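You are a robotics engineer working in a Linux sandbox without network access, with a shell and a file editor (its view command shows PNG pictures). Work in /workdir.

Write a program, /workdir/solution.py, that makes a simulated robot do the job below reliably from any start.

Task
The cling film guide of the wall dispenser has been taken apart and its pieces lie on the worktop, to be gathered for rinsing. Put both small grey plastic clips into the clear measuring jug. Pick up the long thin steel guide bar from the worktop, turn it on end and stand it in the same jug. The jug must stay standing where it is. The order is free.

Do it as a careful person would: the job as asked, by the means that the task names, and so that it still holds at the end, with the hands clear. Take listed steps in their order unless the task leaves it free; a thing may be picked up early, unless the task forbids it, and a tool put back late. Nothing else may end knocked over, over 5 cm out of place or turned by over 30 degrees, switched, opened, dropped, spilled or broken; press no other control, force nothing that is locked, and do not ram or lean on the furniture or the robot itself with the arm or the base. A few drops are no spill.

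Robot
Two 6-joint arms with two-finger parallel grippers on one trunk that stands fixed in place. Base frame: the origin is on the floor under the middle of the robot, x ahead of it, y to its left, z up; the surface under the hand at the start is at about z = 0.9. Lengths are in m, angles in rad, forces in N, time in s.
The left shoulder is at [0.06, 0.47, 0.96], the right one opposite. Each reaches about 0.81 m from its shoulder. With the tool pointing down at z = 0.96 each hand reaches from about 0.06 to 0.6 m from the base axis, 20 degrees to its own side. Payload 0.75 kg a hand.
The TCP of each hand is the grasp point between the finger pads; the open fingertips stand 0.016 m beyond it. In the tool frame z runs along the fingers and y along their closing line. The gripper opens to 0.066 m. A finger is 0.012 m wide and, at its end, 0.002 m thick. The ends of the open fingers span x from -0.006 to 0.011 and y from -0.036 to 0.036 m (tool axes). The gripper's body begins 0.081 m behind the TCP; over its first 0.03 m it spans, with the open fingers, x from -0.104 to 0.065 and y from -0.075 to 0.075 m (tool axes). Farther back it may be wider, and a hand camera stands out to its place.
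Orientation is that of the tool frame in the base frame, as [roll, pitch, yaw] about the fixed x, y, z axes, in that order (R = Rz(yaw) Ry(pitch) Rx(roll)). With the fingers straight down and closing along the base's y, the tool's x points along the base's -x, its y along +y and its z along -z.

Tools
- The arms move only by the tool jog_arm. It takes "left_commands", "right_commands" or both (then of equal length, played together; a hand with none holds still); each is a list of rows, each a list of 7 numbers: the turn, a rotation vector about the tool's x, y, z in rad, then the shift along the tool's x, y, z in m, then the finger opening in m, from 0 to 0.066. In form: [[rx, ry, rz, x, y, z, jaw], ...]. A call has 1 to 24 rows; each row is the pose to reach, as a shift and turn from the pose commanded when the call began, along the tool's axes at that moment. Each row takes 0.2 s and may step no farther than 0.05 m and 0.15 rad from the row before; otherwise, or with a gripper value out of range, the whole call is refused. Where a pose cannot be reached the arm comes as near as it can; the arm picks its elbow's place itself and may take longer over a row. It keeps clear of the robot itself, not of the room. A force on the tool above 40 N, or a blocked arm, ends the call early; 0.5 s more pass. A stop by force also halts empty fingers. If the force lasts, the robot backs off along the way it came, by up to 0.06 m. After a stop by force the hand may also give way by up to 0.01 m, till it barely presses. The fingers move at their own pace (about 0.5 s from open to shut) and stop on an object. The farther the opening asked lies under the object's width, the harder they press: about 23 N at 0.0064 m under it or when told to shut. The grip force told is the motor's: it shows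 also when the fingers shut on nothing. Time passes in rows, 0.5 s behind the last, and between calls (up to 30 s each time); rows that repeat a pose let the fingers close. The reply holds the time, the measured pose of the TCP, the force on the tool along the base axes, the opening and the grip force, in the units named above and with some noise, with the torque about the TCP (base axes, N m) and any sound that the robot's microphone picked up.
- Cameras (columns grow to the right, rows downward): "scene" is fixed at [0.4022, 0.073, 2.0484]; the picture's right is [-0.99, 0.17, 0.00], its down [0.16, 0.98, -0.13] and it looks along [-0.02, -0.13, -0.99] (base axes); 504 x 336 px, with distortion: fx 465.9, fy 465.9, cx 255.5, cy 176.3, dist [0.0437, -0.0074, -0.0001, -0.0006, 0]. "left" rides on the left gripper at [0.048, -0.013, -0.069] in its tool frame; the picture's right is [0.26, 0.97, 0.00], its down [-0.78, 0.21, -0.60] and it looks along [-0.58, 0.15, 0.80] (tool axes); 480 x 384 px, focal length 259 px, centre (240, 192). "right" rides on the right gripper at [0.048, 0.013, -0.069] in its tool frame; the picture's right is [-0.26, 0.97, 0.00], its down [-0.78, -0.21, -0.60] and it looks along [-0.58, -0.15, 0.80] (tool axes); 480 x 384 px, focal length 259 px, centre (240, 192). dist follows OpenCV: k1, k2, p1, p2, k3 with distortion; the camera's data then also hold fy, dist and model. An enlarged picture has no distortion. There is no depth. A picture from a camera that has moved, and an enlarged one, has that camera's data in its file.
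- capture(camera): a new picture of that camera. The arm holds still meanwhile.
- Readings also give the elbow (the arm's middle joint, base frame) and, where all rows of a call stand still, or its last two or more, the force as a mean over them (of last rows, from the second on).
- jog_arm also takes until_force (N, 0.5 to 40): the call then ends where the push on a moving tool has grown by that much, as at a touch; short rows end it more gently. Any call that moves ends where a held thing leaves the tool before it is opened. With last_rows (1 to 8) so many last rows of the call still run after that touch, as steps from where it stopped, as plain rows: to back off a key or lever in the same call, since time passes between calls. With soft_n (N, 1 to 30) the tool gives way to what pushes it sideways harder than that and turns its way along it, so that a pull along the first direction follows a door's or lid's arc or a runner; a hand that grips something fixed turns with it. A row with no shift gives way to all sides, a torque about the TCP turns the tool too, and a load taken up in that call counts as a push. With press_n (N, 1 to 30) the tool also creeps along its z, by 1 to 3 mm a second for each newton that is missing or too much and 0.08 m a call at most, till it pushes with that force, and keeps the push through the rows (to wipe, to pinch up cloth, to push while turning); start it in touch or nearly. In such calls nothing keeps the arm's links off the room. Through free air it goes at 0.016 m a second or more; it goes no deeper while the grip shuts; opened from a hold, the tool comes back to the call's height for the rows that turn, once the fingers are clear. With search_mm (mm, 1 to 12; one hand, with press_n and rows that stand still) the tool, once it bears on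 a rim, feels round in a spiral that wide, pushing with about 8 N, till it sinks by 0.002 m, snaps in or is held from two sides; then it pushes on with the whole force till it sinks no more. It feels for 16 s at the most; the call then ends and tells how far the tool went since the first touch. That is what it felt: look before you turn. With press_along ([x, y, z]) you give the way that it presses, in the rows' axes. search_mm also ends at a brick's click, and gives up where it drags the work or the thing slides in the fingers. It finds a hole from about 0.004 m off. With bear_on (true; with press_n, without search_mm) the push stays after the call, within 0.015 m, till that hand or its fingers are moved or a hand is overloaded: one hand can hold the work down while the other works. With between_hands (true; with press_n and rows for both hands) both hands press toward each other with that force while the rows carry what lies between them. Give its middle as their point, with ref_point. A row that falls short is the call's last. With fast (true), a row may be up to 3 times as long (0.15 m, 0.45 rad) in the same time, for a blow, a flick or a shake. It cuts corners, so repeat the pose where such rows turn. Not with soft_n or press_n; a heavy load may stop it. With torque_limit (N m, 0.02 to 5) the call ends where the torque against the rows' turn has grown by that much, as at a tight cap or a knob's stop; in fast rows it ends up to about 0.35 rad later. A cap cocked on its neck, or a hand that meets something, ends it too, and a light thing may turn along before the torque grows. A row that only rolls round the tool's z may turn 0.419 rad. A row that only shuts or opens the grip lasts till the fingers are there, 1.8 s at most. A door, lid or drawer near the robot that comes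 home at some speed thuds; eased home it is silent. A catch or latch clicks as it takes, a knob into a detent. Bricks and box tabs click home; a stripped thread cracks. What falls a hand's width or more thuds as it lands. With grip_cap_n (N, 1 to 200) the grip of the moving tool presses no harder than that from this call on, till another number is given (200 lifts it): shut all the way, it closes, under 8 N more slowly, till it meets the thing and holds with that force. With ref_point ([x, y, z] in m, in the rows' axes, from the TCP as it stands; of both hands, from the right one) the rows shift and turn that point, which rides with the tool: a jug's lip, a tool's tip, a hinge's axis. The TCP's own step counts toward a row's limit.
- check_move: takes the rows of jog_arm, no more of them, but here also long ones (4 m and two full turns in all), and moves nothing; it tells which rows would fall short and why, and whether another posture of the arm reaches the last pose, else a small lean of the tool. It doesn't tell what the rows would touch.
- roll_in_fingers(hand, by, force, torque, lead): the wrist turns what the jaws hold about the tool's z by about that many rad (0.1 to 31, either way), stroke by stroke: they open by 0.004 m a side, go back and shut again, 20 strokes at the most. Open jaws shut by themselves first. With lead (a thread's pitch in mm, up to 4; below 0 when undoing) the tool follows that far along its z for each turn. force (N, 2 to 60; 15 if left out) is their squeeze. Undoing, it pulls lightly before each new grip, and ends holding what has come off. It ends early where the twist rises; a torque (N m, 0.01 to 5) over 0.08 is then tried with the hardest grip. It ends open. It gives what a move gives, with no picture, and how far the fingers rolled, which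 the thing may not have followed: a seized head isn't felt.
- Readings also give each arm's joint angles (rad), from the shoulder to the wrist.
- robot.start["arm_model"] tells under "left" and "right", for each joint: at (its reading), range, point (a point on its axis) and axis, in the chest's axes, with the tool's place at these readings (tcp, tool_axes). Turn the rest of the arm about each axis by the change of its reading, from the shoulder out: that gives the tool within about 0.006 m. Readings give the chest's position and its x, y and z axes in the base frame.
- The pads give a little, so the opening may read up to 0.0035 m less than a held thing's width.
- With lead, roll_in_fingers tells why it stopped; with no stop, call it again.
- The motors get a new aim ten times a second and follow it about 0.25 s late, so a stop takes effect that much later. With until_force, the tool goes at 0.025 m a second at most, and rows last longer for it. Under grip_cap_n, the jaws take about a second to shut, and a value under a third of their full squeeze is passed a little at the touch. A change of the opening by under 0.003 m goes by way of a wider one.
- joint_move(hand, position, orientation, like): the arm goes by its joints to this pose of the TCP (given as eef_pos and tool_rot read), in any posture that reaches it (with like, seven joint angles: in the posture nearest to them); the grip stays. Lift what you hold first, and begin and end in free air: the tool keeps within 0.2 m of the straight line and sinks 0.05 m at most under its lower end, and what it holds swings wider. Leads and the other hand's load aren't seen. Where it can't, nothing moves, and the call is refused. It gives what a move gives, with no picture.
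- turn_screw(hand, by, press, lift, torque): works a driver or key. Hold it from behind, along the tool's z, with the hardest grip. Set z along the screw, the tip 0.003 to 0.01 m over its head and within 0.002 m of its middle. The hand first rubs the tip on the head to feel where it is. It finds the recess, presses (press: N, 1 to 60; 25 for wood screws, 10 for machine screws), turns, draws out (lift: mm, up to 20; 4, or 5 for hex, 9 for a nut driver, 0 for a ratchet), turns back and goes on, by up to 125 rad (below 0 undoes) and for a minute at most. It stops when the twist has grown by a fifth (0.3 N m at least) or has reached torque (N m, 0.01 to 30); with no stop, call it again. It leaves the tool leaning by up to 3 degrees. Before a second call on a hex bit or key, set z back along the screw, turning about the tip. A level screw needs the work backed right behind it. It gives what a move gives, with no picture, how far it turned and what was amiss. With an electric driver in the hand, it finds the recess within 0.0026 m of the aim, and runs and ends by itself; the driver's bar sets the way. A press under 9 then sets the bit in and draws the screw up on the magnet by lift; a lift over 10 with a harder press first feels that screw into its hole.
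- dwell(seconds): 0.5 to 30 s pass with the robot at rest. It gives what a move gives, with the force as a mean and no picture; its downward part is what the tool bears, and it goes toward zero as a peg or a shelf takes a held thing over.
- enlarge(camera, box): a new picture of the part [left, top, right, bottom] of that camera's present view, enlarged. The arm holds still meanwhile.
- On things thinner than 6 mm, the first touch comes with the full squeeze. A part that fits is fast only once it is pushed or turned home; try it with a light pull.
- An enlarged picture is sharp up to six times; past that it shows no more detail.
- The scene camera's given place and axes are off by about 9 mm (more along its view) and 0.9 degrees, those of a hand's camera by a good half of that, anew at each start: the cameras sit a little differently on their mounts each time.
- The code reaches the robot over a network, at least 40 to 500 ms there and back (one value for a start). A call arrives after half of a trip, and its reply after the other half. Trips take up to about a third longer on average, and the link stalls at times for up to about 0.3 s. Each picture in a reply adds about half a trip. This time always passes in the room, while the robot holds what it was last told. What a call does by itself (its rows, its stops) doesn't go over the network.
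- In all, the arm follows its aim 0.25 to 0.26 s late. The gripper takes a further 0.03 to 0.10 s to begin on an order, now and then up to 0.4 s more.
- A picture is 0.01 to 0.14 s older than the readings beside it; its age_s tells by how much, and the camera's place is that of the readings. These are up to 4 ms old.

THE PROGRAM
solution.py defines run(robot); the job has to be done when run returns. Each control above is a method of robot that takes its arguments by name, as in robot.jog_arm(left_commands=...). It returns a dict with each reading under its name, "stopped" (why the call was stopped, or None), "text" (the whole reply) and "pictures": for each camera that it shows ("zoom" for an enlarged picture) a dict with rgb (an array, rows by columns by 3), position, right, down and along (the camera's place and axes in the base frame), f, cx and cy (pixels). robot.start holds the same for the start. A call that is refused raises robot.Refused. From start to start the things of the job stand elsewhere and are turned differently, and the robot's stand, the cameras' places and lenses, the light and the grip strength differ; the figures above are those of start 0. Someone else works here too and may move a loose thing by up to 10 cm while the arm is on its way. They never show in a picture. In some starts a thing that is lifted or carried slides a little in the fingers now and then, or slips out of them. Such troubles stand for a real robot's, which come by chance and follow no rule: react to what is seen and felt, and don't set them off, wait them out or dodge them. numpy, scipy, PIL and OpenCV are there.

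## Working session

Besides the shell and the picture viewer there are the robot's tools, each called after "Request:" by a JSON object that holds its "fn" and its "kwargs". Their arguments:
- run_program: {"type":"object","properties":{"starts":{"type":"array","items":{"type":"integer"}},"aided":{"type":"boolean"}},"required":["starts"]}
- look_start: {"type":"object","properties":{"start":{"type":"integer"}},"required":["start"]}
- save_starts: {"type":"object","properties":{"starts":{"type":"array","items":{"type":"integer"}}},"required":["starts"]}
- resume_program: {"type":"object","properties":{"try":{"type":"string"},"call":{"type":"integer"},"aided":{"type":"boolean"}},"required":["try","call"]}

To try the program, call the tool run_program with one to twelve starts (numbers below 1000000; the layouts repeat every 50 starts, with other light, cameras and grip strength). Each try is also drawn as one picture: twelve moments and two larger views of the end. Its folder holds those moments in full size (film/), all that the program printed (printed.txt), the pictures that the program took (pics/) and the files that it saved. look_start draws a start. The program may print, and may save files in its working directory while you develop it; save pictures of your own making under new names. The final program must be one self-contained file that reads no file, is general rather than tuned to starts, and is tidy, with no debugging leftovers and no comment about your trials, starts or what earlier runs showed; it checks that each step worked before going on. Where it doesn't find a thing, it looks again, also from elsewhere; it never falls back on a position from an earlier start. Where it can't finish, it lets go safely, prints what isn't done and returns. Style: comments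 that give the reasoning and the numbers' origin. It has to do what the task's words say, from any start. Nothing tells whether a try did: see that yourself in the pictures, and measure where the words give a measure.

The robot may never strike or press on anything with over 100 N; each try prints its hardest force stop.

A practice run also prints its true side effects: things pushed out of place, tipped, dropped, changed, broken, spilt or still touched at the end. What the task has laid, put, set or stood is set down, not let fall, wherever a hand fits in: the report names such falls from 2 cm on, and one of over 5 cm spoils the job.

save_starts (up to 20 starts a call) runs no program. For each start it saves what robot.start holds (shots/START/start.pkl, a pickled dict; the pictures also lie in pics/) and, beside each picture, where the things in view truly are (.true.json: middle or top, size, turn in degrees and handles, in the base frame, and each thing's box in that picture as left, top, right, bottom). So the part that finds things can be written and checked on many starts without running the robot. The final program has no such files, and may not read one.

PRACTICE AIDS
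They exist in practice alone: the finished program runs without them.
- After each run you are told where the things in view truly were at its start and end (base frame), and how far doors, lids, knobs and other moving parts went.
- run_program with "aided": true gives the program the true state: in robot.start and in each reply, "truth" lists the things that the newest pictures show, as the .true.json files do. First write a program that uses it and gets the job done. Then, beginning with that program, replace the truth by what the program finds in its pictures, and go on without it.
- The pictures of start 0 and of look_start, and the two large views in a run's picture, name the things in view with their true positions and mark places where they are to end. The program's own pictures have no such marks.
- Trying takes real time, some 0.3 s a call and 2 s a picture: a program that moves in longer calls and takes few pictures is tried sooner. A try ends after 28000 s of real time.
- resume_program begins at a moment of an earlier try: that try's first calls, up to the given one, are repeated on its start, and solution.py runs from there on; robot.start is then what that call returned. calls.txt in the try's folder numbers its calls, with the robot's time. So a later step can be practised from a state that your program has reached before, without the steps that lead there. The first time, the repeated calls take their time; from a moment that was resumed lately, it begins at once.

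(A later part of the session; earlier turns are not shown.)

Request:
{"fn": "run_program", "kwargs": {"starts": [1,2,3,6,7,9], "aided": true}}

```text
start 1: the program ran to its end; ended at 158 s after 102 calls; force stops 0; side effects: none; picture: runs/010_start1/film.png
truly, at the start (base frame, m): film clip middle [0.311, 0.051, 0.907], turned 33.0 degrees; measuring jug middle [0.5, -0.174, 0.972], turned -34.0 degrees; film clip middle [0.289, -0.215, 0.907], turned 165.0 degrees; guide bar middle [0.453, -0.015, 0.907], turned 3.0 degrees; lid middle [0.59, 0.4, 0.959], turned -84.0 degrees; film clip's sprung half middle [0.291, -0.206, 0.908], turned to -6.0 degrees (shut -6.0, open 28.0); food box middle [0.59, 0.4, 0.93], turned -84.0 degrees; cherry tomato middle [0.594, -0.391, 0.922], turned -10.0 degrees; cereal bowl middle [0.61, -0.4, 0.934], turned -90.0 degrees; cherry tomato middle [0.61, -0.418, 0.922], turned -90.0 degrees; cherry tomato middle [0.626, -0.391, 0.922], turned -50.0 degrees; tomato middle [0.63, -0.61, 0.931], turned -90.0 degrees; side plate middle [0.62, -0.62, 0.91], turned -70.0 degrees; sponge middle [0.62, 0.66, 0.916]; top left kitchen unit drawer middle [0.521, 0.395, 0.777], slid to 0.0 (shut 0.0, open 0.575)
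truly, at the end (base frame, m): film clip middle [0.476, -0.179, 0.915], turned 170.0 degrees; measuring jug middle [0.494, -0.176, 0.972], turned -23.0 degrees; film clip middle [0.475, -0.147, 0.912], turned -136.0 degrees; guide bar middle [0.471, -0.227, 1.06], turned 70.0 degrees; lid middle [0.59, 0.4, 0.959], turned -84.0 degrees; food box middle [0.59, 0.4, 0.93], turned -84.0 degrees; cherry tomato middle [0.594, -0.391, 0.922], turned -10.0 degrees; cereal bowl middle [0.61, -0.4, 0.934], turned -90.0 degrees; cherry tomato middle [0.61, -0.418, 0.922], turned -90.0 degrees; cherry tomato middle [0.626, -0.391, 0.922], turned -50.0 degrees; film clip's sprung half middle [0.476, -0.184, 0.906], turned to -6.0 degrees (shut -6.0, open 28.0); tomato middle [0.63, -0.61, 0.931], turned -90.0 degrees; side plate middle [0.62, -0.62, 0.91], turned -70.0 degrees; film clip's sprung half middle [0.481, -0.154, 0.908], turned to -6.0 degrees (shut -6.0, open 28.0); sponge middle [0.62, 0.66, 0.916]; top left kitchen unit drawer middle [0.521, 0.395, 0.777], slid to 0.0 (shut 0.0, open 0.575)
truly, parts that move: film clip's sprung half turns from -6 (shut) to 28 (open) degrees: -6 at the start, -6 to -6 on the way, -6 at the end; top left kitchen unit drawer slides from 0 (shut) to 575 (open) mm: 0 at the start, 0 to 0 on the way, 0 at the end; film clip's sprung half turns from -6 (shut) to 28 (open) degrees: -6 at the start, -6 to -6 on the way, -6 at the end; film clip's sprung half turns from -6 (shut) to 28 (open) degrees: -6 at the start, -6 to -6 on the way, -6 at the end; top right kitchen unit drawer slides from 0 (shut) to 575 (open) mm: 0 at the start, 0 to 0 on the way, 0 at the end; lunch box catch turns from 0 (shut) to 90 (open) degrees: 0 at the start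, 0 to 0 on the way, 0 at the end; second right kitchen unit drawer slides from 0 (shut) to 575 (open) mm: 0 at the start, 0 to 0 on the way, 0 at the end; film clip's sprung half turns from -6 (shut) to 28 (open) degrees: -6.1 at the start, -6.1 to -6.1 on the way, -6.1 at the end

start 2: the program ran to its end; ended at 164 s after 116 calls; force stops 0; side effects: none; picture: runs/010_start2/film.png
truly, at the start (base frame, m): film clip middle [0.324, 0.171, 0.907], turned 7.0 degrees; measuring jug middle [0.599, 0.047, 0.972], turned 41.0 degrees; film clip middle [0.321, 0.057, 0.907], turned 112.0 degrees; guide bar middle [0.368, -0.09, 0.907], turned 97.0 degrees; lid middle [0.64, 0.5, 0.959], turned -84.0 degrees; film clip's sprung half middle [0.325, 0.162, 0.908], turned to -6.0 degrees (shut -6.0, open 28.0); food box middle [0.64, 0.5, 0.93], turned -84.0 degrees; bread roll middle [0.64, 0.32, 0.923]; tomato middle [0.68, -0.51, 0.931], turned -90.0 degrees; side plate middle [0.67, -0.52, 0.91], turned -70.0 degrees
truly, at the end (base frame, m): film clip middle [0.57, 0.032, 0.912], turned 143.0 degrees; measuring jug middle [0.598, 0.045, 0.972], turned 39.0 degrees; film clip middle [0.606, 0.067, 0.916], turned 154.0 degrees; guide bar middle [0.53, 0.022, 1.057], turned 13.0 degrees; lid middle [0.64, 0.5, 0.959], turned -84.0 degrees; food box middle [0.64, 0.5, 0.93], turned -84.0 degrees; tomato middle [0.68, -0.51, 0.931], turned -90.0 degrees; bread roll middle [0.64, 0.32, 0.923]; side plate middle [0.67, -0.52, 0.91], turned -70.0 degrees
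truly, parts that move: film clip's sprung half turns from -6 (shut) to 28 (open) degrees: -6 at the start, -6 to -6 on the way, -6 at the end; film clip's sprung half turns from -6 (shut) to 28 (open) degrees: -6 at the start, -6.1 to -6 on the way, -6.1 at the end; film clip's sprung half turns from -6 (shut) to 28 (open) degrees: -6 at the start, -6 to -6 on the way, -6 at the end; top right kitchen unit drawer slides from 0 (shut) to 575 (open) mm: 0 at the start, 0 to 0 on the way, 0 at the end; top left kitchen unit drawer slides from 0 (shut) to 575 (open) mm: 0 at the start, 0 to 0 on the way, 0 at the end; film clip's sprung half turns from -6 (shut) to 28 (open) degrees: -6.1 at the start, -6.1 to -6.1 on the way, -6.1 at the end; film clip's sprung half turns from -6 (shut) to 28 (open) degrees: -6.1 at the start, -6.1 to -6.1 on the way, -6.1 at the end; film clip's sprung half turns from -6 (shut) to 28 (open) degrees: -6.1 at the start, -6.1 to -6.1 on the way, -6.1 at the end

start 3: the program ran to its end; ended at 158 s after 110 calls; force stops 0; side effects: none; picture: runs/010_start3/film.png
truly, at the start (base frame, m): film clip middle [0.278, -0.008, 0.907], turned -16.0 degrees; measuring jug middle [0.532, 0.104, 0.972], turned -102.0 degrees; guide bar middle [0.396, 0.017, 0.907], turned 83.0 degrees; lid middle [0.59, 0.5, 0.959], turned -84.0 degrees; food box middle [0.59, 0.5, 0.93], turned -84.0 degrees; film clip's sprung half middle [0.248, -0.196, 0.908], turned to -6.0 degrees (shut -6.0, open 28.0); bread roll middle [0.59, 0.32, 0.923]; tomato middle [0.63, -0.51, 0.931], turned -90.0 degrees; side plate middle [0.62, -0.52, 0.91], turned -70.0 degrees; cherry tomato middle [0.594, -0.291, 0.922], turned -10.0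 degrees; cherry tomato middle [0.61, -0.318, 0.922], turned -90.0 degrees; cereal bowl middle [0.61, -0.3, 0.934], turned -90.0 degrees; cherry tomato middle [0.626, -0.291, 0.922], turned -50.0 degrees
truly, at the end (base frame, m): film clip middle [0.537, 0.08, 0.91], turned 3.0 degrees; measuring jug middle [0.532, 0.104, 0.972], turned -102.0 degrees; film clip middle [0.526, 0.131, 0.911], turned -109.0 degrees; guide bar middle [0.479, 0.112, 1.058], turned 10.0 degrees; lid middle [0.59, 0.5, 0.959], turned -84.0 degrees; bread roll middle [0.59, 0.32, 0.923]; tomato middle [0.63, -0.51, 0.931], turned -90.0 degrees; side plate middle [0.62, -0.52, 0.91], turned -70.0 degrees; cherry tomato middle [0.594, -0.291, 0.922], turned -10.0 degrees; cherry tomato middle [0.61, -0.318, 0.922], turned -90.0 degrees; cereal bowl middle [0.61, -0.3, 0.934], turned -90.0 degrees; cherry tomato middle [0.626, -0.291, 0.922], turned -50.0 degrees
truly, parts that move: film clip's sprung half turns from -6 (shut) to 28 (open) degrees: -6 at the start, -6 to -6 on the way, -6 at the end; film clip's sprung half turns from -6 (shut) to 28 (open) degrees: -6 at the start, -6 to -6 on the way, -6 at the end; film clip's sprung half turns from -6 (shut) to 28 (open) degrees: -6 at the start, -6 to -6 on the way, -6 at the end; film clip's sprung half turns from -6 (shut) to 28 (open) degrees: -6 at the start, -6 to -6 on the way, -6 at the end; film clip's sprung half turns from -6 (shut) to 28 (open) degrees: -6.1 at the start, -6.1 to -6.1 on the way, -6.1 at the end; film clip's sprung half turns from -6 (shut) to 28 (open) degrees: -6.1 at the start, -6.1 to -6.1 on the way, -6.1 at the end; film clip's sprung half turns from -6 (shut) to 28 (open) degrees: -6.1 at the start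, -6.1 to -6.1 on the way, -6.1 at the end; film clip's sprung half turns from -6 (shut) to 28 (open) degrees: -6.1 at the start, -6.1 to -6.1 on the way, -6.1 at the end

start 6: the program ran to its end; ended at 208 s after 113 calls; force stops 0; side effects: none; picture: runs/010_start6/film.png
truly, at the start (base frame, m): film clip middle [0.267, -0.055, 0.907], turned 120.0 degrees; measuring jug middle [0.553, -0.003, 0.972], turned 154.0 degrees; film clip middle [0.253, -0.118, 0.907], turned -4.0 degrees; guide bar middle [0.407, -0.234, 0.907], turned -83.0 degrees; lid middle [0.59, 0.35, 0.959], turned -84.0 degrees; cherry tomato middle [0.594, -0.441, 0.922], turned -10.0 degrees; cereal bowl middle [0.61, -0.45, 0.934], turned -90.0 degrees; cherry tomato middle [0.61, -0.468, 0.922], turned -90.0 degrees; food box middle [0.59, 0.35, 0.93], turned -84.0 degrees; cherry tomato middle [0.626, -0.441, 0.922], turned -50.0 degrees; sponge middle [0.62, 0.61, 0.916]; film clip's sprung half middle [0.252, -0.127, 0.908], turned to -6.0 degrees (shut -6.0, open 28.0); tomato middle [0.63, -0.66, 0.931], turned -90.0 degrees
truly, at the end (base frame, m): film clip middle [0.55, 0.008, 0.912], turned 0.0 degrees; measuring jug middle [0.553, -0.003, 0.972], turned 155.0 degrees; film clip middle [0.559, -0.017, 0.912], turned 176.0 degrees; guide bar middle [0.516, -0.033, 1.058], turned -157.0 degrees; lid middle [0.59, 0.35, 0.959], turned -84.0 degrees; cherry tomato middle [0.594, -0.441, 0.922], turned -10.0 degrees; cereal bowl middle [0.61, -0.45, 0.934], turned -90.0 degrees; food box middle [0.59, 0.35, 0.93], turned -84.0 degrees; cherry tomato middle [0.61, -0.468, 0.922], turned -90.0 degrees; cherry tomato middle [0.626, -0.441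, 0.922], turned -50.0 degrees; sponge middle [0.62, 0.61, 0.916]; tomato middle [0.63, -0.66, 0.931], turned -90.0 degrees
truly, parts that move: film clip's sprung half turns from -6 (shut) to 28 (open) degrees: -6 at the start, -6 to -6 on the way, -6 at the end; film clip's sprung half turns from -6 (shut) to 28 (open) degrees: -6 at the start, -6 to -6 on the way, -6 at the end; film clip's sprung half turns from -6 (shut) to 28 (open) degrees: -6 at the start, -6 to -6 on the way, -6 at the end; top left kitchen unit drawer slides from 0 (shut) to 575 (open) mm: 0 at the start, 0 to 0 on the way, 0 at the end; top right kitchen unit drawer slides from 0 (shut) to 575 (open) mm: 0 at the start, 0 to 0 on the way, 0 at the end; film clip's sprung half turns from -6 (shut) to 28 (open) degrees: -6 at the start, -6 to -6 on the way, -6 at the end; film clip's sprung half turns from -6 (shut) to 28 (open) degrees: -6 at the start, -6 to -6 on the way, -6 at the end; second right kitchen unit drawer slides from 0 (shut) to 575 (open) mm: 0 at the start, 0 to 0 on the way, 0 at the end

start 7: the program ran to its end; ended at 173 s after 109 calls; force stops 0; side effects: none; picture: runs/010_start7/film.png
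truly, at the start (base frame, m): film clip middle [0.309, 0.192, 0.907], turned -17.0 degrees; measuring jug middle [0.536, -0.077, 0.972], turned 116.0 degrees; guide bar middle [0.42, -0.004, 0.907], turned 90.0 degrees; lid middle [0.59, 0.45, 0.959], turned -84.0 degrees; food box middle [0.59, 0.45, 0.93], turned -84.0 degrees; film clip's sprung half middle [0.307, 0.183, 0.908], turned to -6.0 degrees (shut -6.0, open 28.0); cherry tomato middle [0.594, -0.341, 0.922], turned -10.0 degrees; cherry tomato middle [0.61, -0.368, 0.922], turned -90.0 degrees; cereal bowl middle [0.61, -0.35, 0.934], turned -90.0 degrees; tomato middle [0.63, -0.56, 0.931], turned -90.0 degrees; film clip's sprung half middle [0.274, -0.143, 0.908], turned to -6.0 degrees (shut -6.0, open 28.0); side plate middle [0.62, -0.57, 0.91], turned -70.0 degrees; bread roll middle [0.59, 0.27, 0.923]; cherry tomato middle [0.626, -0.341, 0.922], turned -50.0 degrees; top left kitchen unit drawer middle [0.521, 0.445, 0.777], slid to 0.0 (shut 0.0, open 0.575)
truly, at the end (base frame, m): film clip middle [0.508, -0.103, 0.91], turned -87.0 degrees; measuring jug middle [0.536, -0.078, 0.972], turned 116.0 degrees; film clip middle [0.539, -0.095, 0.911], turned -146.0 degrees; guide bar middle [0.51, -0.045, 1.059], turned 128.0 degrees; lid middle [0.59, 0.45, 0.959], turned -84.0 degrees; food box middle [0.59, 0.45, 0.93], turned -84.0 degrees; cherry tomato middle [0.594, -0.341, 0.922], turned -10.0 degrees; cherry tomato middle [0.61, -0.368, 0.922], turned -90.0 degrees; cereal bowl middle [0.61, -0.35, 0.934], turned -90.0 degrees; tomato middle [0.63, -0.56, 0.931], turned -90.0 degrees; side plate middle [0.62, -0.57, 0.91], turned -70.0 degrees; cherry tomato middle [0.626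, -0.341, 0.922], turned -50.0 degrees; bread roll middle [0.59, 0.27, 0.923]; top left kitchen unit drawer middle [0.521, 0.445, 0.777], slid to 0.0 (shut 0.0, open 0.575)
truly, parts that move: film clip's sprung half turns from -6 (shut) to 28 (open) degrees: -6 at the start, -6 to -6 on the way, -6 at the end; film clip's sprung half turns from -6 (shut) to 28 (open) degrees: -6 at the start, -6 to -6 on the way, -6 at the end; top left kitchen unit drawer slides from 0 (shut) to 575 (open) mm: 0 at the start, 0 to 0 on the way, 0 at the end; lunch box catch turns from 0 (shut) to 90 (open) degrees: 0 at the start, 0 to 0 on the way, 0 at the end; top right kitchen unit drawer slides from 0 (shut) to 575 (open) mm: 0 at the start, 0 to 0 on the way, 0 at the end; film clip's sprung half turns from -6 (shut) to 28 (open) degrees: -6.1 at the start, -6.1 to -6.1 on the way, -6.1 at the end; film clip's sprung half turns from -6 (shut) to 28 (open) degrees: -6.1 at the start, -6.1 to -6.1 on the way, -6.1 at the end; film clip's sprung half turns from -6 (shut) to 28 (open) degrees: -6.1 at the start, -6.1 to -6.1 on the way, -6.1 at the end

start 9: the program ran to its end; ended at 187 s after 103 calls; force stops 0; side effects: none; picture: runs/010_start9/film.png
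truly, at the start (base frame, m): film clip middle [0.403, 0.099, 0.907], turned -78.0 degrees; measuring jug middle [0.524, -0.046, 0.972], turned 54.0 degrees; film clip middle [0.27, -0.083, 0.907], turned -10.0 degrees; guide bar middle [0.341, -0.045, 0.907], turned -90.0 degrees; lid middle [0.59, 0.5, 0.959], turned -84.0 degrees; food box middle [0.59, 0.5, 0.93], turned -84.0 degrees; bread roll middle [0.59, 0.32, 0.923]; tomato middle [0.63, -0.51, 0.931], turned -90.0 degrees; side plate middle [0.62, -0.52, 0.91], turned -70.0 degrees; cherry tomato middle [0.594, -0.291, 0.922], turned -10.0 degrees; cherry tomato middle [0.61, -0.318, 0.922], turned -90.0 degrees; cereal bowl middle [0.61, -0.3, 0.934], turned -90.0 degrees; cherry tomato middle [0.626, -0.291, 0.922], turned -50.0 degrees
truly, at the end (base frame, m): film clip middle [0.495, -0.091, 0.91], turned -43.0 degrees; measuring jug middle [0.523, -0.046, 0.972], turned 53.0 degrees; film clip middle [0.538, -0.074, 0.912], turned 61.0 degrees; guide bar middle [0.458, -0.069, 1.058], turned -165.0 degrees; tomato middle [0.63, -0.51, 0.931], turned -90.0 degrees; side plate middle [0.62, -0.52, 0.91], turned -70.0 degrees; bread roll middle [0.59, 0.32, 0.923]; cherry tomato middle [0.594, -0.291, 0.922], turned -10.0 degrees; cherry tomato middle [0.61, -0.318, 0.922], turned -90.0 degrees; cereal bowl middle [0.61, -0.3, 0.934], turned -90.0 degrees; cherry tomato middle [0.626, -0.291, 0.922], turned -50.0 degrees
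truly, parts that move: film clip's sprung half turns from -6 (shut) to 28 (open) degrees: -6 at the start, -6.1 to -6 on the way, -6.1 at the end; film clip's sprung half turns from -6 (shut) to 28 (open) degrees: -6 at the start, -6 to -6 on the way, -6 at the end; film clip's sprung half turns from -6 (shut) to 28 (open) degrees: -6 at the start, -6 to -6 on the way, -6 at the end; film clip's sprung half turns from -6 (shut) to 28 (open) degrees: -6.1 at the start, -6.1 to -6.1 on the way, -6.1 at the end; film clip's sprung half turns from -6 (shut) to 28 (open) degrees: -6.1 at the start, -6.1 to -6.1 on the way, -6.1 at the end; dispenser lid turns from 0 (shut) to 102 (open) degrees: 101.7 at the start, 101.7 to 101.7 on the way, 101.7 at the end; film clip's sprung half turns from -6 (shut) to 28 (open) degrees: -6.1 at the start, -6.1 to -6.1 on the way, -6.1 at the end; film clip's sprung half turns from -6 (shut) to 28 (open) degrees: -6.1 at the start, -6.1 to -6.1 on the way, -6.1 at the end
```

```bash
cd /workdir; cp solution.py dev/aided_full.py; for i in 1 2 3 6 7 9; do echo "-- $i: $(grep -E '^(touch|width|beside|over|floor|route|bar|MOVED|JUG|SETB)' runs/010_start$i/notes.txt | tr -s ' ' | tr '\n' ';')"; done
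```

```text
-- 1: touch clip True [0.8 1.7 4.2];width 0.0151;touch clip True [0.3 0.4 0.2];width 0.0154;bar right [180. 25. 0.] -0.03 0.0 1.13 [20. 0.];touch bar True [2.3 2.9 8.2];width 0.0127;route 3 0.034;beside mid err [ 3. -8. 18.] foot err [ -4. -15. 15.] deg 3.2;over mid err [ 4. -9. 15.] foot err [ -6. -16. 11.] deg 4.0;floor False [ -0.3 0.4 -21.4];floor mid err [ 18. -18. 20.] foot err [ 14. -28. 16.] deg 3.5;
-- 2: touch clip True [ 0.4 -1.6 1.3];width 0.0156;touch clip True [ 0.8 -0.4 1.7];width 0.0155;bar right [180. 25. 0.] -0.03 0.0 1.12 [-20. 0.];MOVED bar 0 [ 0.368 -0.09 0.907] [ 0.364 -0.091 0.907];bar right [180. 25. 0.] -0.03 0.0 1.12 [-20. 0.];touch bar True [0.1 1.4 5.1];width 0.0127;route 2 0.036;beside mid err [-6. 11. 10.] foot err [-40. -5. 0.] deg 12.2;over mid err [-5. 9. 10.] foot err [-38. -5. 2.] deg 11.5;floor True [-3. -3.9 -9. ];floor mid err [-9. 15. 4.] foot err [-58. -7. -13.] deg 17.8;
-- 3: touch clip True [ 2. -2. 0.4];width 0.0154;touch clip True [-0.6 -0.8 3.4];width 0.0152;bar right [180. 15. 0.] -0.03 0.67 1.34 [-20. 0.];touch bar True [0.4 1.5 8.6];width 0.0126;route 2 0.035;beside mid err [-8. 10. 11.] foot err [-7. -8. 9.] deg 5.5;over mid err [-7. 8. 7.] foot err [ -9. -12. 4.] deg 6.5;floor True [ 0.3 -0.1 -15.4];floor mid err [-18. 22. 13.] foot err [-9. 13. 14.] deg 4.0;
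-- 6: MOVED clip 1 [ 0.27 -0.053 0.907] [ 0.298 -0.088 0.907];touch clip True [ 0.1 0.4 -0.1];width 0.0155;touch clip True [ 1.1 0.8 -0.3];width 0.0153;bar right [ 0. 25. 0.] 0.03 0.0 1.04 [-20. 0.];touch bar True [-0.1 1.1 0.2];width 0.0129;route 2 0.031;beside mid err [-1. 2. 4.] foot err [3. 6. 6.] deg 1.8;over mid err [-1. 1. 6.] foot err [4. 6. 8.] deg 2.1;floor True [ 1.9 -0.2 -0.9];floor mid err [ 1. -4. -3.] foot err [ 2. -4. -2.] deg 0.6;
-- 7: touch clip True [-0.8 0.7 2.3];width 0.0155;touch clip True [0.9 0.5 2.3];width 0.0153;bar left [ 0. 25. 0.] 0.03 0.41 2.42 [ 0. 15.];touch bar True [ 3.4 -4.9 0.8];width 0.0125;route 2 0.034;beside mid err [-3. -1. 6.] foot err [-4. -7. 8.] deg 2.1;over mid err [-2. -1. 6.] foot err [-3. -7. 8.] deg 2.1;floor True [-1.4 -1.2 -4. ];floor mid err [3. 8. 0.] foot err [1. 5. 1.] deg 1.1;
-- 9: touch clip True [1.5 0.2 2.1];width 0.0154;touch clip True [-0. 1. 4.2];width 0.015;bar right [ 0. 25. 0.] 0.03 0.0 1.12 [-20. 0.];touch bar True [0.5 3.6 8.1];width 0.0127;route 1 0.03;beside mid err [-5. 8. 10.] foot err [-4. 3. 10.] deg 1.7;over mid err [-4. 9. 9.] foot err [-2. 3. 9.] deg 1.9;floor True [ 0.8 -1.7 -10.4];floor mid err [-8. 13. 8.] foot err [-9. 10. 7.] deg 1.1;
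```

```bash
cd /workdir && ls && ls src dev runs && cat src/00_head.py src/20_arm.py
```

```text
dev
pics
runs
shots
solution.py
src
start0
dev:
aided_full.py
aided_job.py
base.py
calls.py
exp2.py
exp3.py
exp4.py
kin.py
m.png
m0.png
mont.py
plan_test.py
t1.py
t2.py
t3.py
util.py

runs:
003_start0
004_start0
005_start0
006_start0
007_start1
007_start10
007_start2
007_start3
007_start4
007_start6
007_start7
007_start9
008_start2
009_start2
010_start1
010_start2
010_start3
010_start6
010_start7
010_start9

src:
00_head.py
20_arm.py
40_plan.py
"""Gather the two film clips and the guide bar in the measuring jug.

The scene camera finds the things; the hand's own camera guides the last centimetres of each
grasp; the worktop and the jug's floor are found by touch.  The clips go first, because the
standing bar would be in the hand's way.  The scene is looked at afresh before every step, so a
thing that was moved, missed or lost on the way is simply fetched from where it then lies.

Lengths are in m, angles in rad, places in the base frame.
"""
from itertools import product

import cv2
import numpy as np
from scipy import ndimage
from scipy.optimize import least_squares
from scipy.spatial.transform import Rotation

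UP = np.array([0.0, 0.0, 1.0])
DEG = np.pi / 180
TOP = 0.9                                   # the worktop's height, from the task

# Sizes of the things, measured on the things themselves.
CLIP_LENGTH, CLIP_RADIUS = 0.030, 0.0082    # a tube, slit along its underside
BAR_LENGTH, BAR_RADIUS = 0.367, 0.007
JUG_HEIGHT, JUG_FLOOR = 0.145, 0.004        # of the rim and of the floor, over the worktop
JUG_FOOT, JUG_RIM = 0.044, 0.060            # outer radii
JUG_SPOUT, JUG_HANDLE = 0.073, 0.100        # how far these stand out from the axis
RIM = TOP + JUG_HEIGHT
LYING = TOP + 0.007                         # height of the axis of a clip or bar that lies flat

# The hand, in its tool frame, from the robot's description.
JAW_OPEN = 0.066
TIP = np.array([0.0025, 0.0, 0.016])        # the middle between the fingers' ends
PAD = np.array([0.0025, 0.0, 0.008])        # where a lying thing's axis is, the tips being down


class Setback(Exception):
    """A step did not work; the job goes on with a fresh look at the scene."""


# ---------------------------------------------------------------- geometry

def unit(v):
    v = np.asarray(v, float)
    return v / np.linalg.norm(v)


def level(v):
    return np.array([v[0], v[1], 0.0])


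def heading(angle):
    return np.array([np.cos(angle), np.sin(angle), 0.0])


def bearing(v):
    return float(np.arctan2(v[1], v[0]))


def turn(axis, angle):
    """Rotation about the x, y or z axis (0, 1, 2)."""
    i, j = (axis + 1) % 3, (axis + 2) % 3
    m = np.eye(3)
    m[i, i] = m[j, j] = np.cos(angle)
    m[j, i] = np.sin(angle)
    m[i, j] = -m[j, i]
    return m


def frame(z, x):
    """Axes as columns: z as given, x as near to the given one as it can be."""
    z = unit(z)
    x = unit(x - (x @ z) * z)
    return np.column_stack([x, np.cross(z, x), z])


def turn_between(first, second):
    """Rotation vector from one orientation to another, in the axes of the first."""
    return Rotation.from_matrix(first.T @ second).as_rotvec()


def pose_between(first, second, part):
    rest = Rotation.from_rotvec(part * turn_between(first[1], second[1])).as_matrix()
    return first[0] + part * (second[0] - first[0]), first[1] @ rest


def shifted(pose, by):
    return pose[0] + by, pose[1]


def off_segment(points, a, b):
    """Distance of each point from the segment a-b."""
    d = np.subtract(b, a)
    t = np.clip((points - a) @ d / (d @ d), 0, 1)
    return np.linalg.norm(points - a - t[..., None] * d, axis=-1)


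class Rod:
    """A clip or the bar: its middle, the direction of its axis, its length and radius."""

    def __init__(self, middle, axis, length, radius):
        self.middle, self.axis = np.array(middle, float), unit(axis)
        self.length, self.radius = length, radius

    def ends(self):
        return self.middle - self.axis * self.length / 2, self.middle + self.axis * self.length / 2

    def points(self):
        return np.linspace(*self.ends(), max(3, int(self.length / 0.015)))

    def gap(self, points):
        return off_segment(points, *self.ends()) - self.radius

    def in_tool(self, pose):
        return Rod((self.middle - pose[0]) @ pose[1], self.axis @ pose[1], self.length, self.radius)

    def carried(self, pose):
        return Rod(pose[0] + pose[1] @ self.middle, pose[1] @ self.axis, self.length, self.radius)


def clip_at(middle, yaw):
    return Rod(middle, heading(yaw), CLIP_LENGTH, CLIP_RADIUS)


def bar_at(middle, yaw):
    return Rod(middle, heading(yaw), BAR_LENGTH, BAR_RADIUS)


class Jug:
    """The jug: the foot of its axis and the direction of its handle (None if not made out)."""

    def __init__(self, foot, handle):
        self.foot, self.handle = np.array([foot[0], foot[1], TOP]), handle

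    def gap(self, points):
        """Distance of each point from the wall, the spout and the handle."""
        rel = points - self.foot
        radial = np.stack([np.hypot(rel[..., 0], rel[..., 1]), rel[..., 2]], axis=-1)
        gap = off_segment(radial, (JUG_FOOT, 0.0), (JUG_RIM, JUG_HEIGHT))
        grip = [(JUG_RIM, 0.125), (JUG_HANDLE - 0.008, 0.125), (JUG_HANDLE - 0.012, 0.04)]
        if self.handle is None:             # then it may be on any side
            return np.min([gap] + [off_segment(radial, a, b) - 0.008
                                   for a, b in zip(grip, grip[1:])], axis=0)
        out = heading(self.handle)
        grip = [out * r + UP * z for r, z in grip]
        spout = off_segment(rel, -out * JUG_RIM + UP * 0.13, -out * JUG_SPOUT + UP * JUG_HEIGHT)
        return np.min([gap, spout] + [off_segment(rel, a, b) - 0.010
                                      for a, b in zip(grip, grip[1:])], axis=0)


# ---------------------------------------------------------------- the arms

# The tool's axes with all wrist joints at zero, in the forearm's axes (x along the forearm).
FLANGE = np.array([[0.0, 0.0, 1.0], [0.0, 1.0, 0.0], [-1.0, 0.0, 0.0]])
MOVING = [0, 1, 3, 4, 5, 6]                 # the third of the seven listed joints is fixed


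def hand_points(jaw):
    """Points on the fingers, the gripper's body and its camera, in the tool frame.

    The fingers are wedges that widen from their ends to 0.06 m by 0.035 m; the body is a cross
    of the rail (along y) and a bracket (along x), as wide as the robot's description says.
    """
    points = []
    for z in np.linspace(TIP[2], -0.075, 8):
        part = min(1.0, (TIP[2] - z) / 0.07)
        points += [(TIP[0] + sx * (0.007 + 0.023 * part), sy * (jaw / 2 + 0.002 + 0.033 * part), z)
                   for sx in (-1, 0, 1) for sy in (-1, 1)]
    for z in (-0.081, -0.115):
        points += product((-0.035, 0.0, 0.035), np.linspace(-0.075, 0.075, 9), [z])
        points += product(np.linspace(-0.104, 0.065, 10), (-0.03, 0.0, 0.03), [z])
    points += product((0.035, 0.063), (-0.026, 0.0, 0.026), (-0.057, -0.081))
    points += product((-0.04, 0.04), (-0.04, 0.04), (-0.14, -0.17, -0.2, -0.23))
    return np.array(points)


class Arm:
    """One arm: its kinematics, its newest readings and its moves."""

    def __init__(self, robot, name):
        self.robot, self.name, self.reply, self.jaw = robot, name, robot.start, JAW_OPEN
        self.load = None                    # what the hand holds, as a Rod in the tool frame
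        model, chest = robot.start["arm_model"][name], np.array(robot.start["chest position"])
        point, at = np.array(model["point"]) + chest, model["at"]
        upper, fore = point[3] - point[1], point[5] - point[3]
        self.shoulder, self.range = point[1], np.array(model["range"])[MOVING]
        self.upper, self.fore = np.linalg.norm(upper), np.linalg.norm(fore)
        self.hand = np.linalg.norm(model["tcp"] + chest - point[5])
        self.mirror = np.sign(model["axis"][0][2])      # one arm is the other's mirror image
        self.upper_rise = np.arctan2(upper[2], upper[0]) + at[1]        # at zero readings
        self.fore_rise = np.arctan2(fore[2], fore[0]) + at[1] + at[3]
        self.home = self.joints

    @property
    def joints(self):
        return np.array(self.reply[self.name + "_joint angles"])[MOVING]

    @property
    def pose(self):
        return (np.array(self.reply[self.name + "_eef_pos"]),
                Rotation.from_euler("xyz", self.reply[self.name + "_tool_rot"]).as_matrix())

    @property
    def width(self):
        return self.reply[self.name + "_gripper_width"]

    def forward(self, q):
        """The tool's pose at joint angles q, and the elbow's place."""
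        swing = turn(2, self.mirror * q[0])
        elbow = self.shoulder + (swing @ turn(1, q[1] - self.upper_rise))[:, 0] * self.upper
        fore = swing @ turn(1, q[1] + q[2] - self.fore_rise)
        axes = fore @ turn(0, self.mirror * q[3]) @ turn(1, q[4]) @ turn(0, self.mirror * q[5]) @ FLANGE
        return (elbow + fore[:, 0] * self.fore + axes[:, 2] * self.hand, axes), elbow

    def solve(self, pose, spare=0.02):
        """Joint angles for a pose, or None.

        Only the posture of the start is used (elbow up, wrist bent one way by 0.25 rad or more),
        so that no path crosses a singular pose.  `spare` of the reach, and a like part of each
        joint's range, is kept for corrections.
        """
        wrist = pose[0] - pose[1][:, 2] * self.hand - self.shoulder
        far, a, b = np.linalg.norm(wrist), self.upper, self.fore
        if not 0.2 < far < a + b - spare:
            return None
        swing, rise = bearing(wrist), np.arcsin(wrist[2] / far)
        upper = rise + np.arccos((a * a + far * far - b * b) / (2 * a * far))
        fore = rise - np.arccos((b * b + far * far - a * a) / (2 * b * far))
        m = (turn(2, swing) @ turn(1, -fore)).T @ pose[1] @ FLANGE.T
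        q = np.array([self.mirror * swing, self.upper_rise - upper,
                      self.fore_rise - self.upper_rise + upper - fore,
                      self.mirror * np.arctan2(m[1, 0], -m[2, 0]), np.arccos(np.clip(m[0, 0], -1, 1)),
                      self.mirror * np.arctan2(m[0, 1], m[0, 2])])
        margin = 5 * spare
        inside = np.all(q > self.range[:, 0] + margin) and np.all(q < self.range[:, 1] - margin)
        return q if inside and q[4] > 0.15 + margin else None

    def solve_all(self, poses, spare=0.02):
        """Joint angles for a chain of poses, or None if one fails or a joint would wrap round."""
        chain = []
        for pose in poses:
            q = self.solve(pose, spare)
            if q is None or (chain and np.abs(q - chain[-1]).max() > 1.5):
                return None
            chain.append(q)
        return chain

    def jog(self, rows, **options):
        rows = [[float(v) for v in row] for row in rows]
        self.reply = self.robot.jog_arm(**{self.name + "_commands": rows}, **options)
        return self.reply["stopped"]

    def follow(self, path, pace=1.0, **options):
        """Run along path(0..1), a pose; returns why the move was stopped, or None.

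        At pace 1 a row takes 0.035 m or 0.12 rad at most, which leaves room under the limits of
        0.05 m and 0.15 rad; the move starts and ends more slowly, so that nothing is flung.
        """
        parts = np.linspace(0, 1, 41)
        poses = [path(t) for t in parts]
        steps = [max(np.linalg.norm(b[0] - a[0]) / 0.035,
                     np.linalg.norm(turn_between(a[1], b[1])) / 0.12, 1e-6) / pace
                 for a, b in zip(poses, poses[1:])]
        run = np.concatenate([[0], np.cumsum(steps)])
        count = int(np.ceil(run[-1]))
        share = np.ones(count) if count < 3 else np.array([0.4] + [1] * count + [0.4])
        marks = np.concatenate([[0], np.cumsum(share)]) * run[-1] / share.sum()
        poses = [path(t) for t in np.interp(marks, run, parts)]
        for first in range(0, len(poses) - 1, 24):
            p, axes = poses[first]
            stop = self.jog([[*turn_between(axes, b), *((a - p) @ axes), self.jaw]
                             for a, b in poses[first + 1:first + 25]], **options)
            if stop:
                return stop
        return None

    def check(self, stop):
        if self.load is not None and (self.width < 0.005 or "left the" in (stop or "")):
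            self.load = None
            raise Setback("the %s hand lost what it held" % self.name)
        if stop:
            raise Setback("the %s arm was stopped: %s" % (self.name, stop))

    def line(self, goal, pace=1.0):
        start = self.pose
        self.check(self.follow(lambda t: pose_between(start, goal, t), pace))

    def settle(self, goal, within=0.002, pace=1.0):
        """Go straight to a pose and work off what the soft joints leave, up to 0.01 m."""
        self.line(goal, pace)
        for _ in range(3):
            if np.linalg.norm(goal[0] - self.pose[0]) < within:
                break
            self.line(pose_between(self.pose, goal, 0.8))

    def swing(self, stations, pace=1.0):
        """Go by the joints through a list of joint angles."""
        stations = np.array([self.joints] + list(stations))
        marks = np.linspace(0, 1, len(stations))
        self.check(self.follow(
            lambda t: self.forward([np.interp(t, marks, column) for column in stations.T])[0], pace))

    def touch_down(self, lowest):
        """Sink with a push of 3 N until the hand bears on something; False if it got to `lowest`.

        A plain stop on force would mistake the joints' friction for a touch; pressing discounts
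        it.  Eight rows sink about 0.011 m, of which the first may all go into that friction.
        """
        for call in range(12):
            height = self.pose[0][2]
            if height < lowest:
                return False
            down = [float(v) for v in -UP @ self.pose[1]]
            self.check(self.jog([[0, 0, 0, 0, 0, 0, self.jaw]] * 8, press_n=3.0, press_along=down))
            if call and height - self.pose[0][2] < 0.001:
                return True
        return False

    def grip(self, jaw):
        """Open or shut the fingers; three rows give them the 0.5 s that they need."""
        self.jaw = jaw
        self.jog([[0, 0, 0, 0, 0, 0, jaw]] * 3)
```

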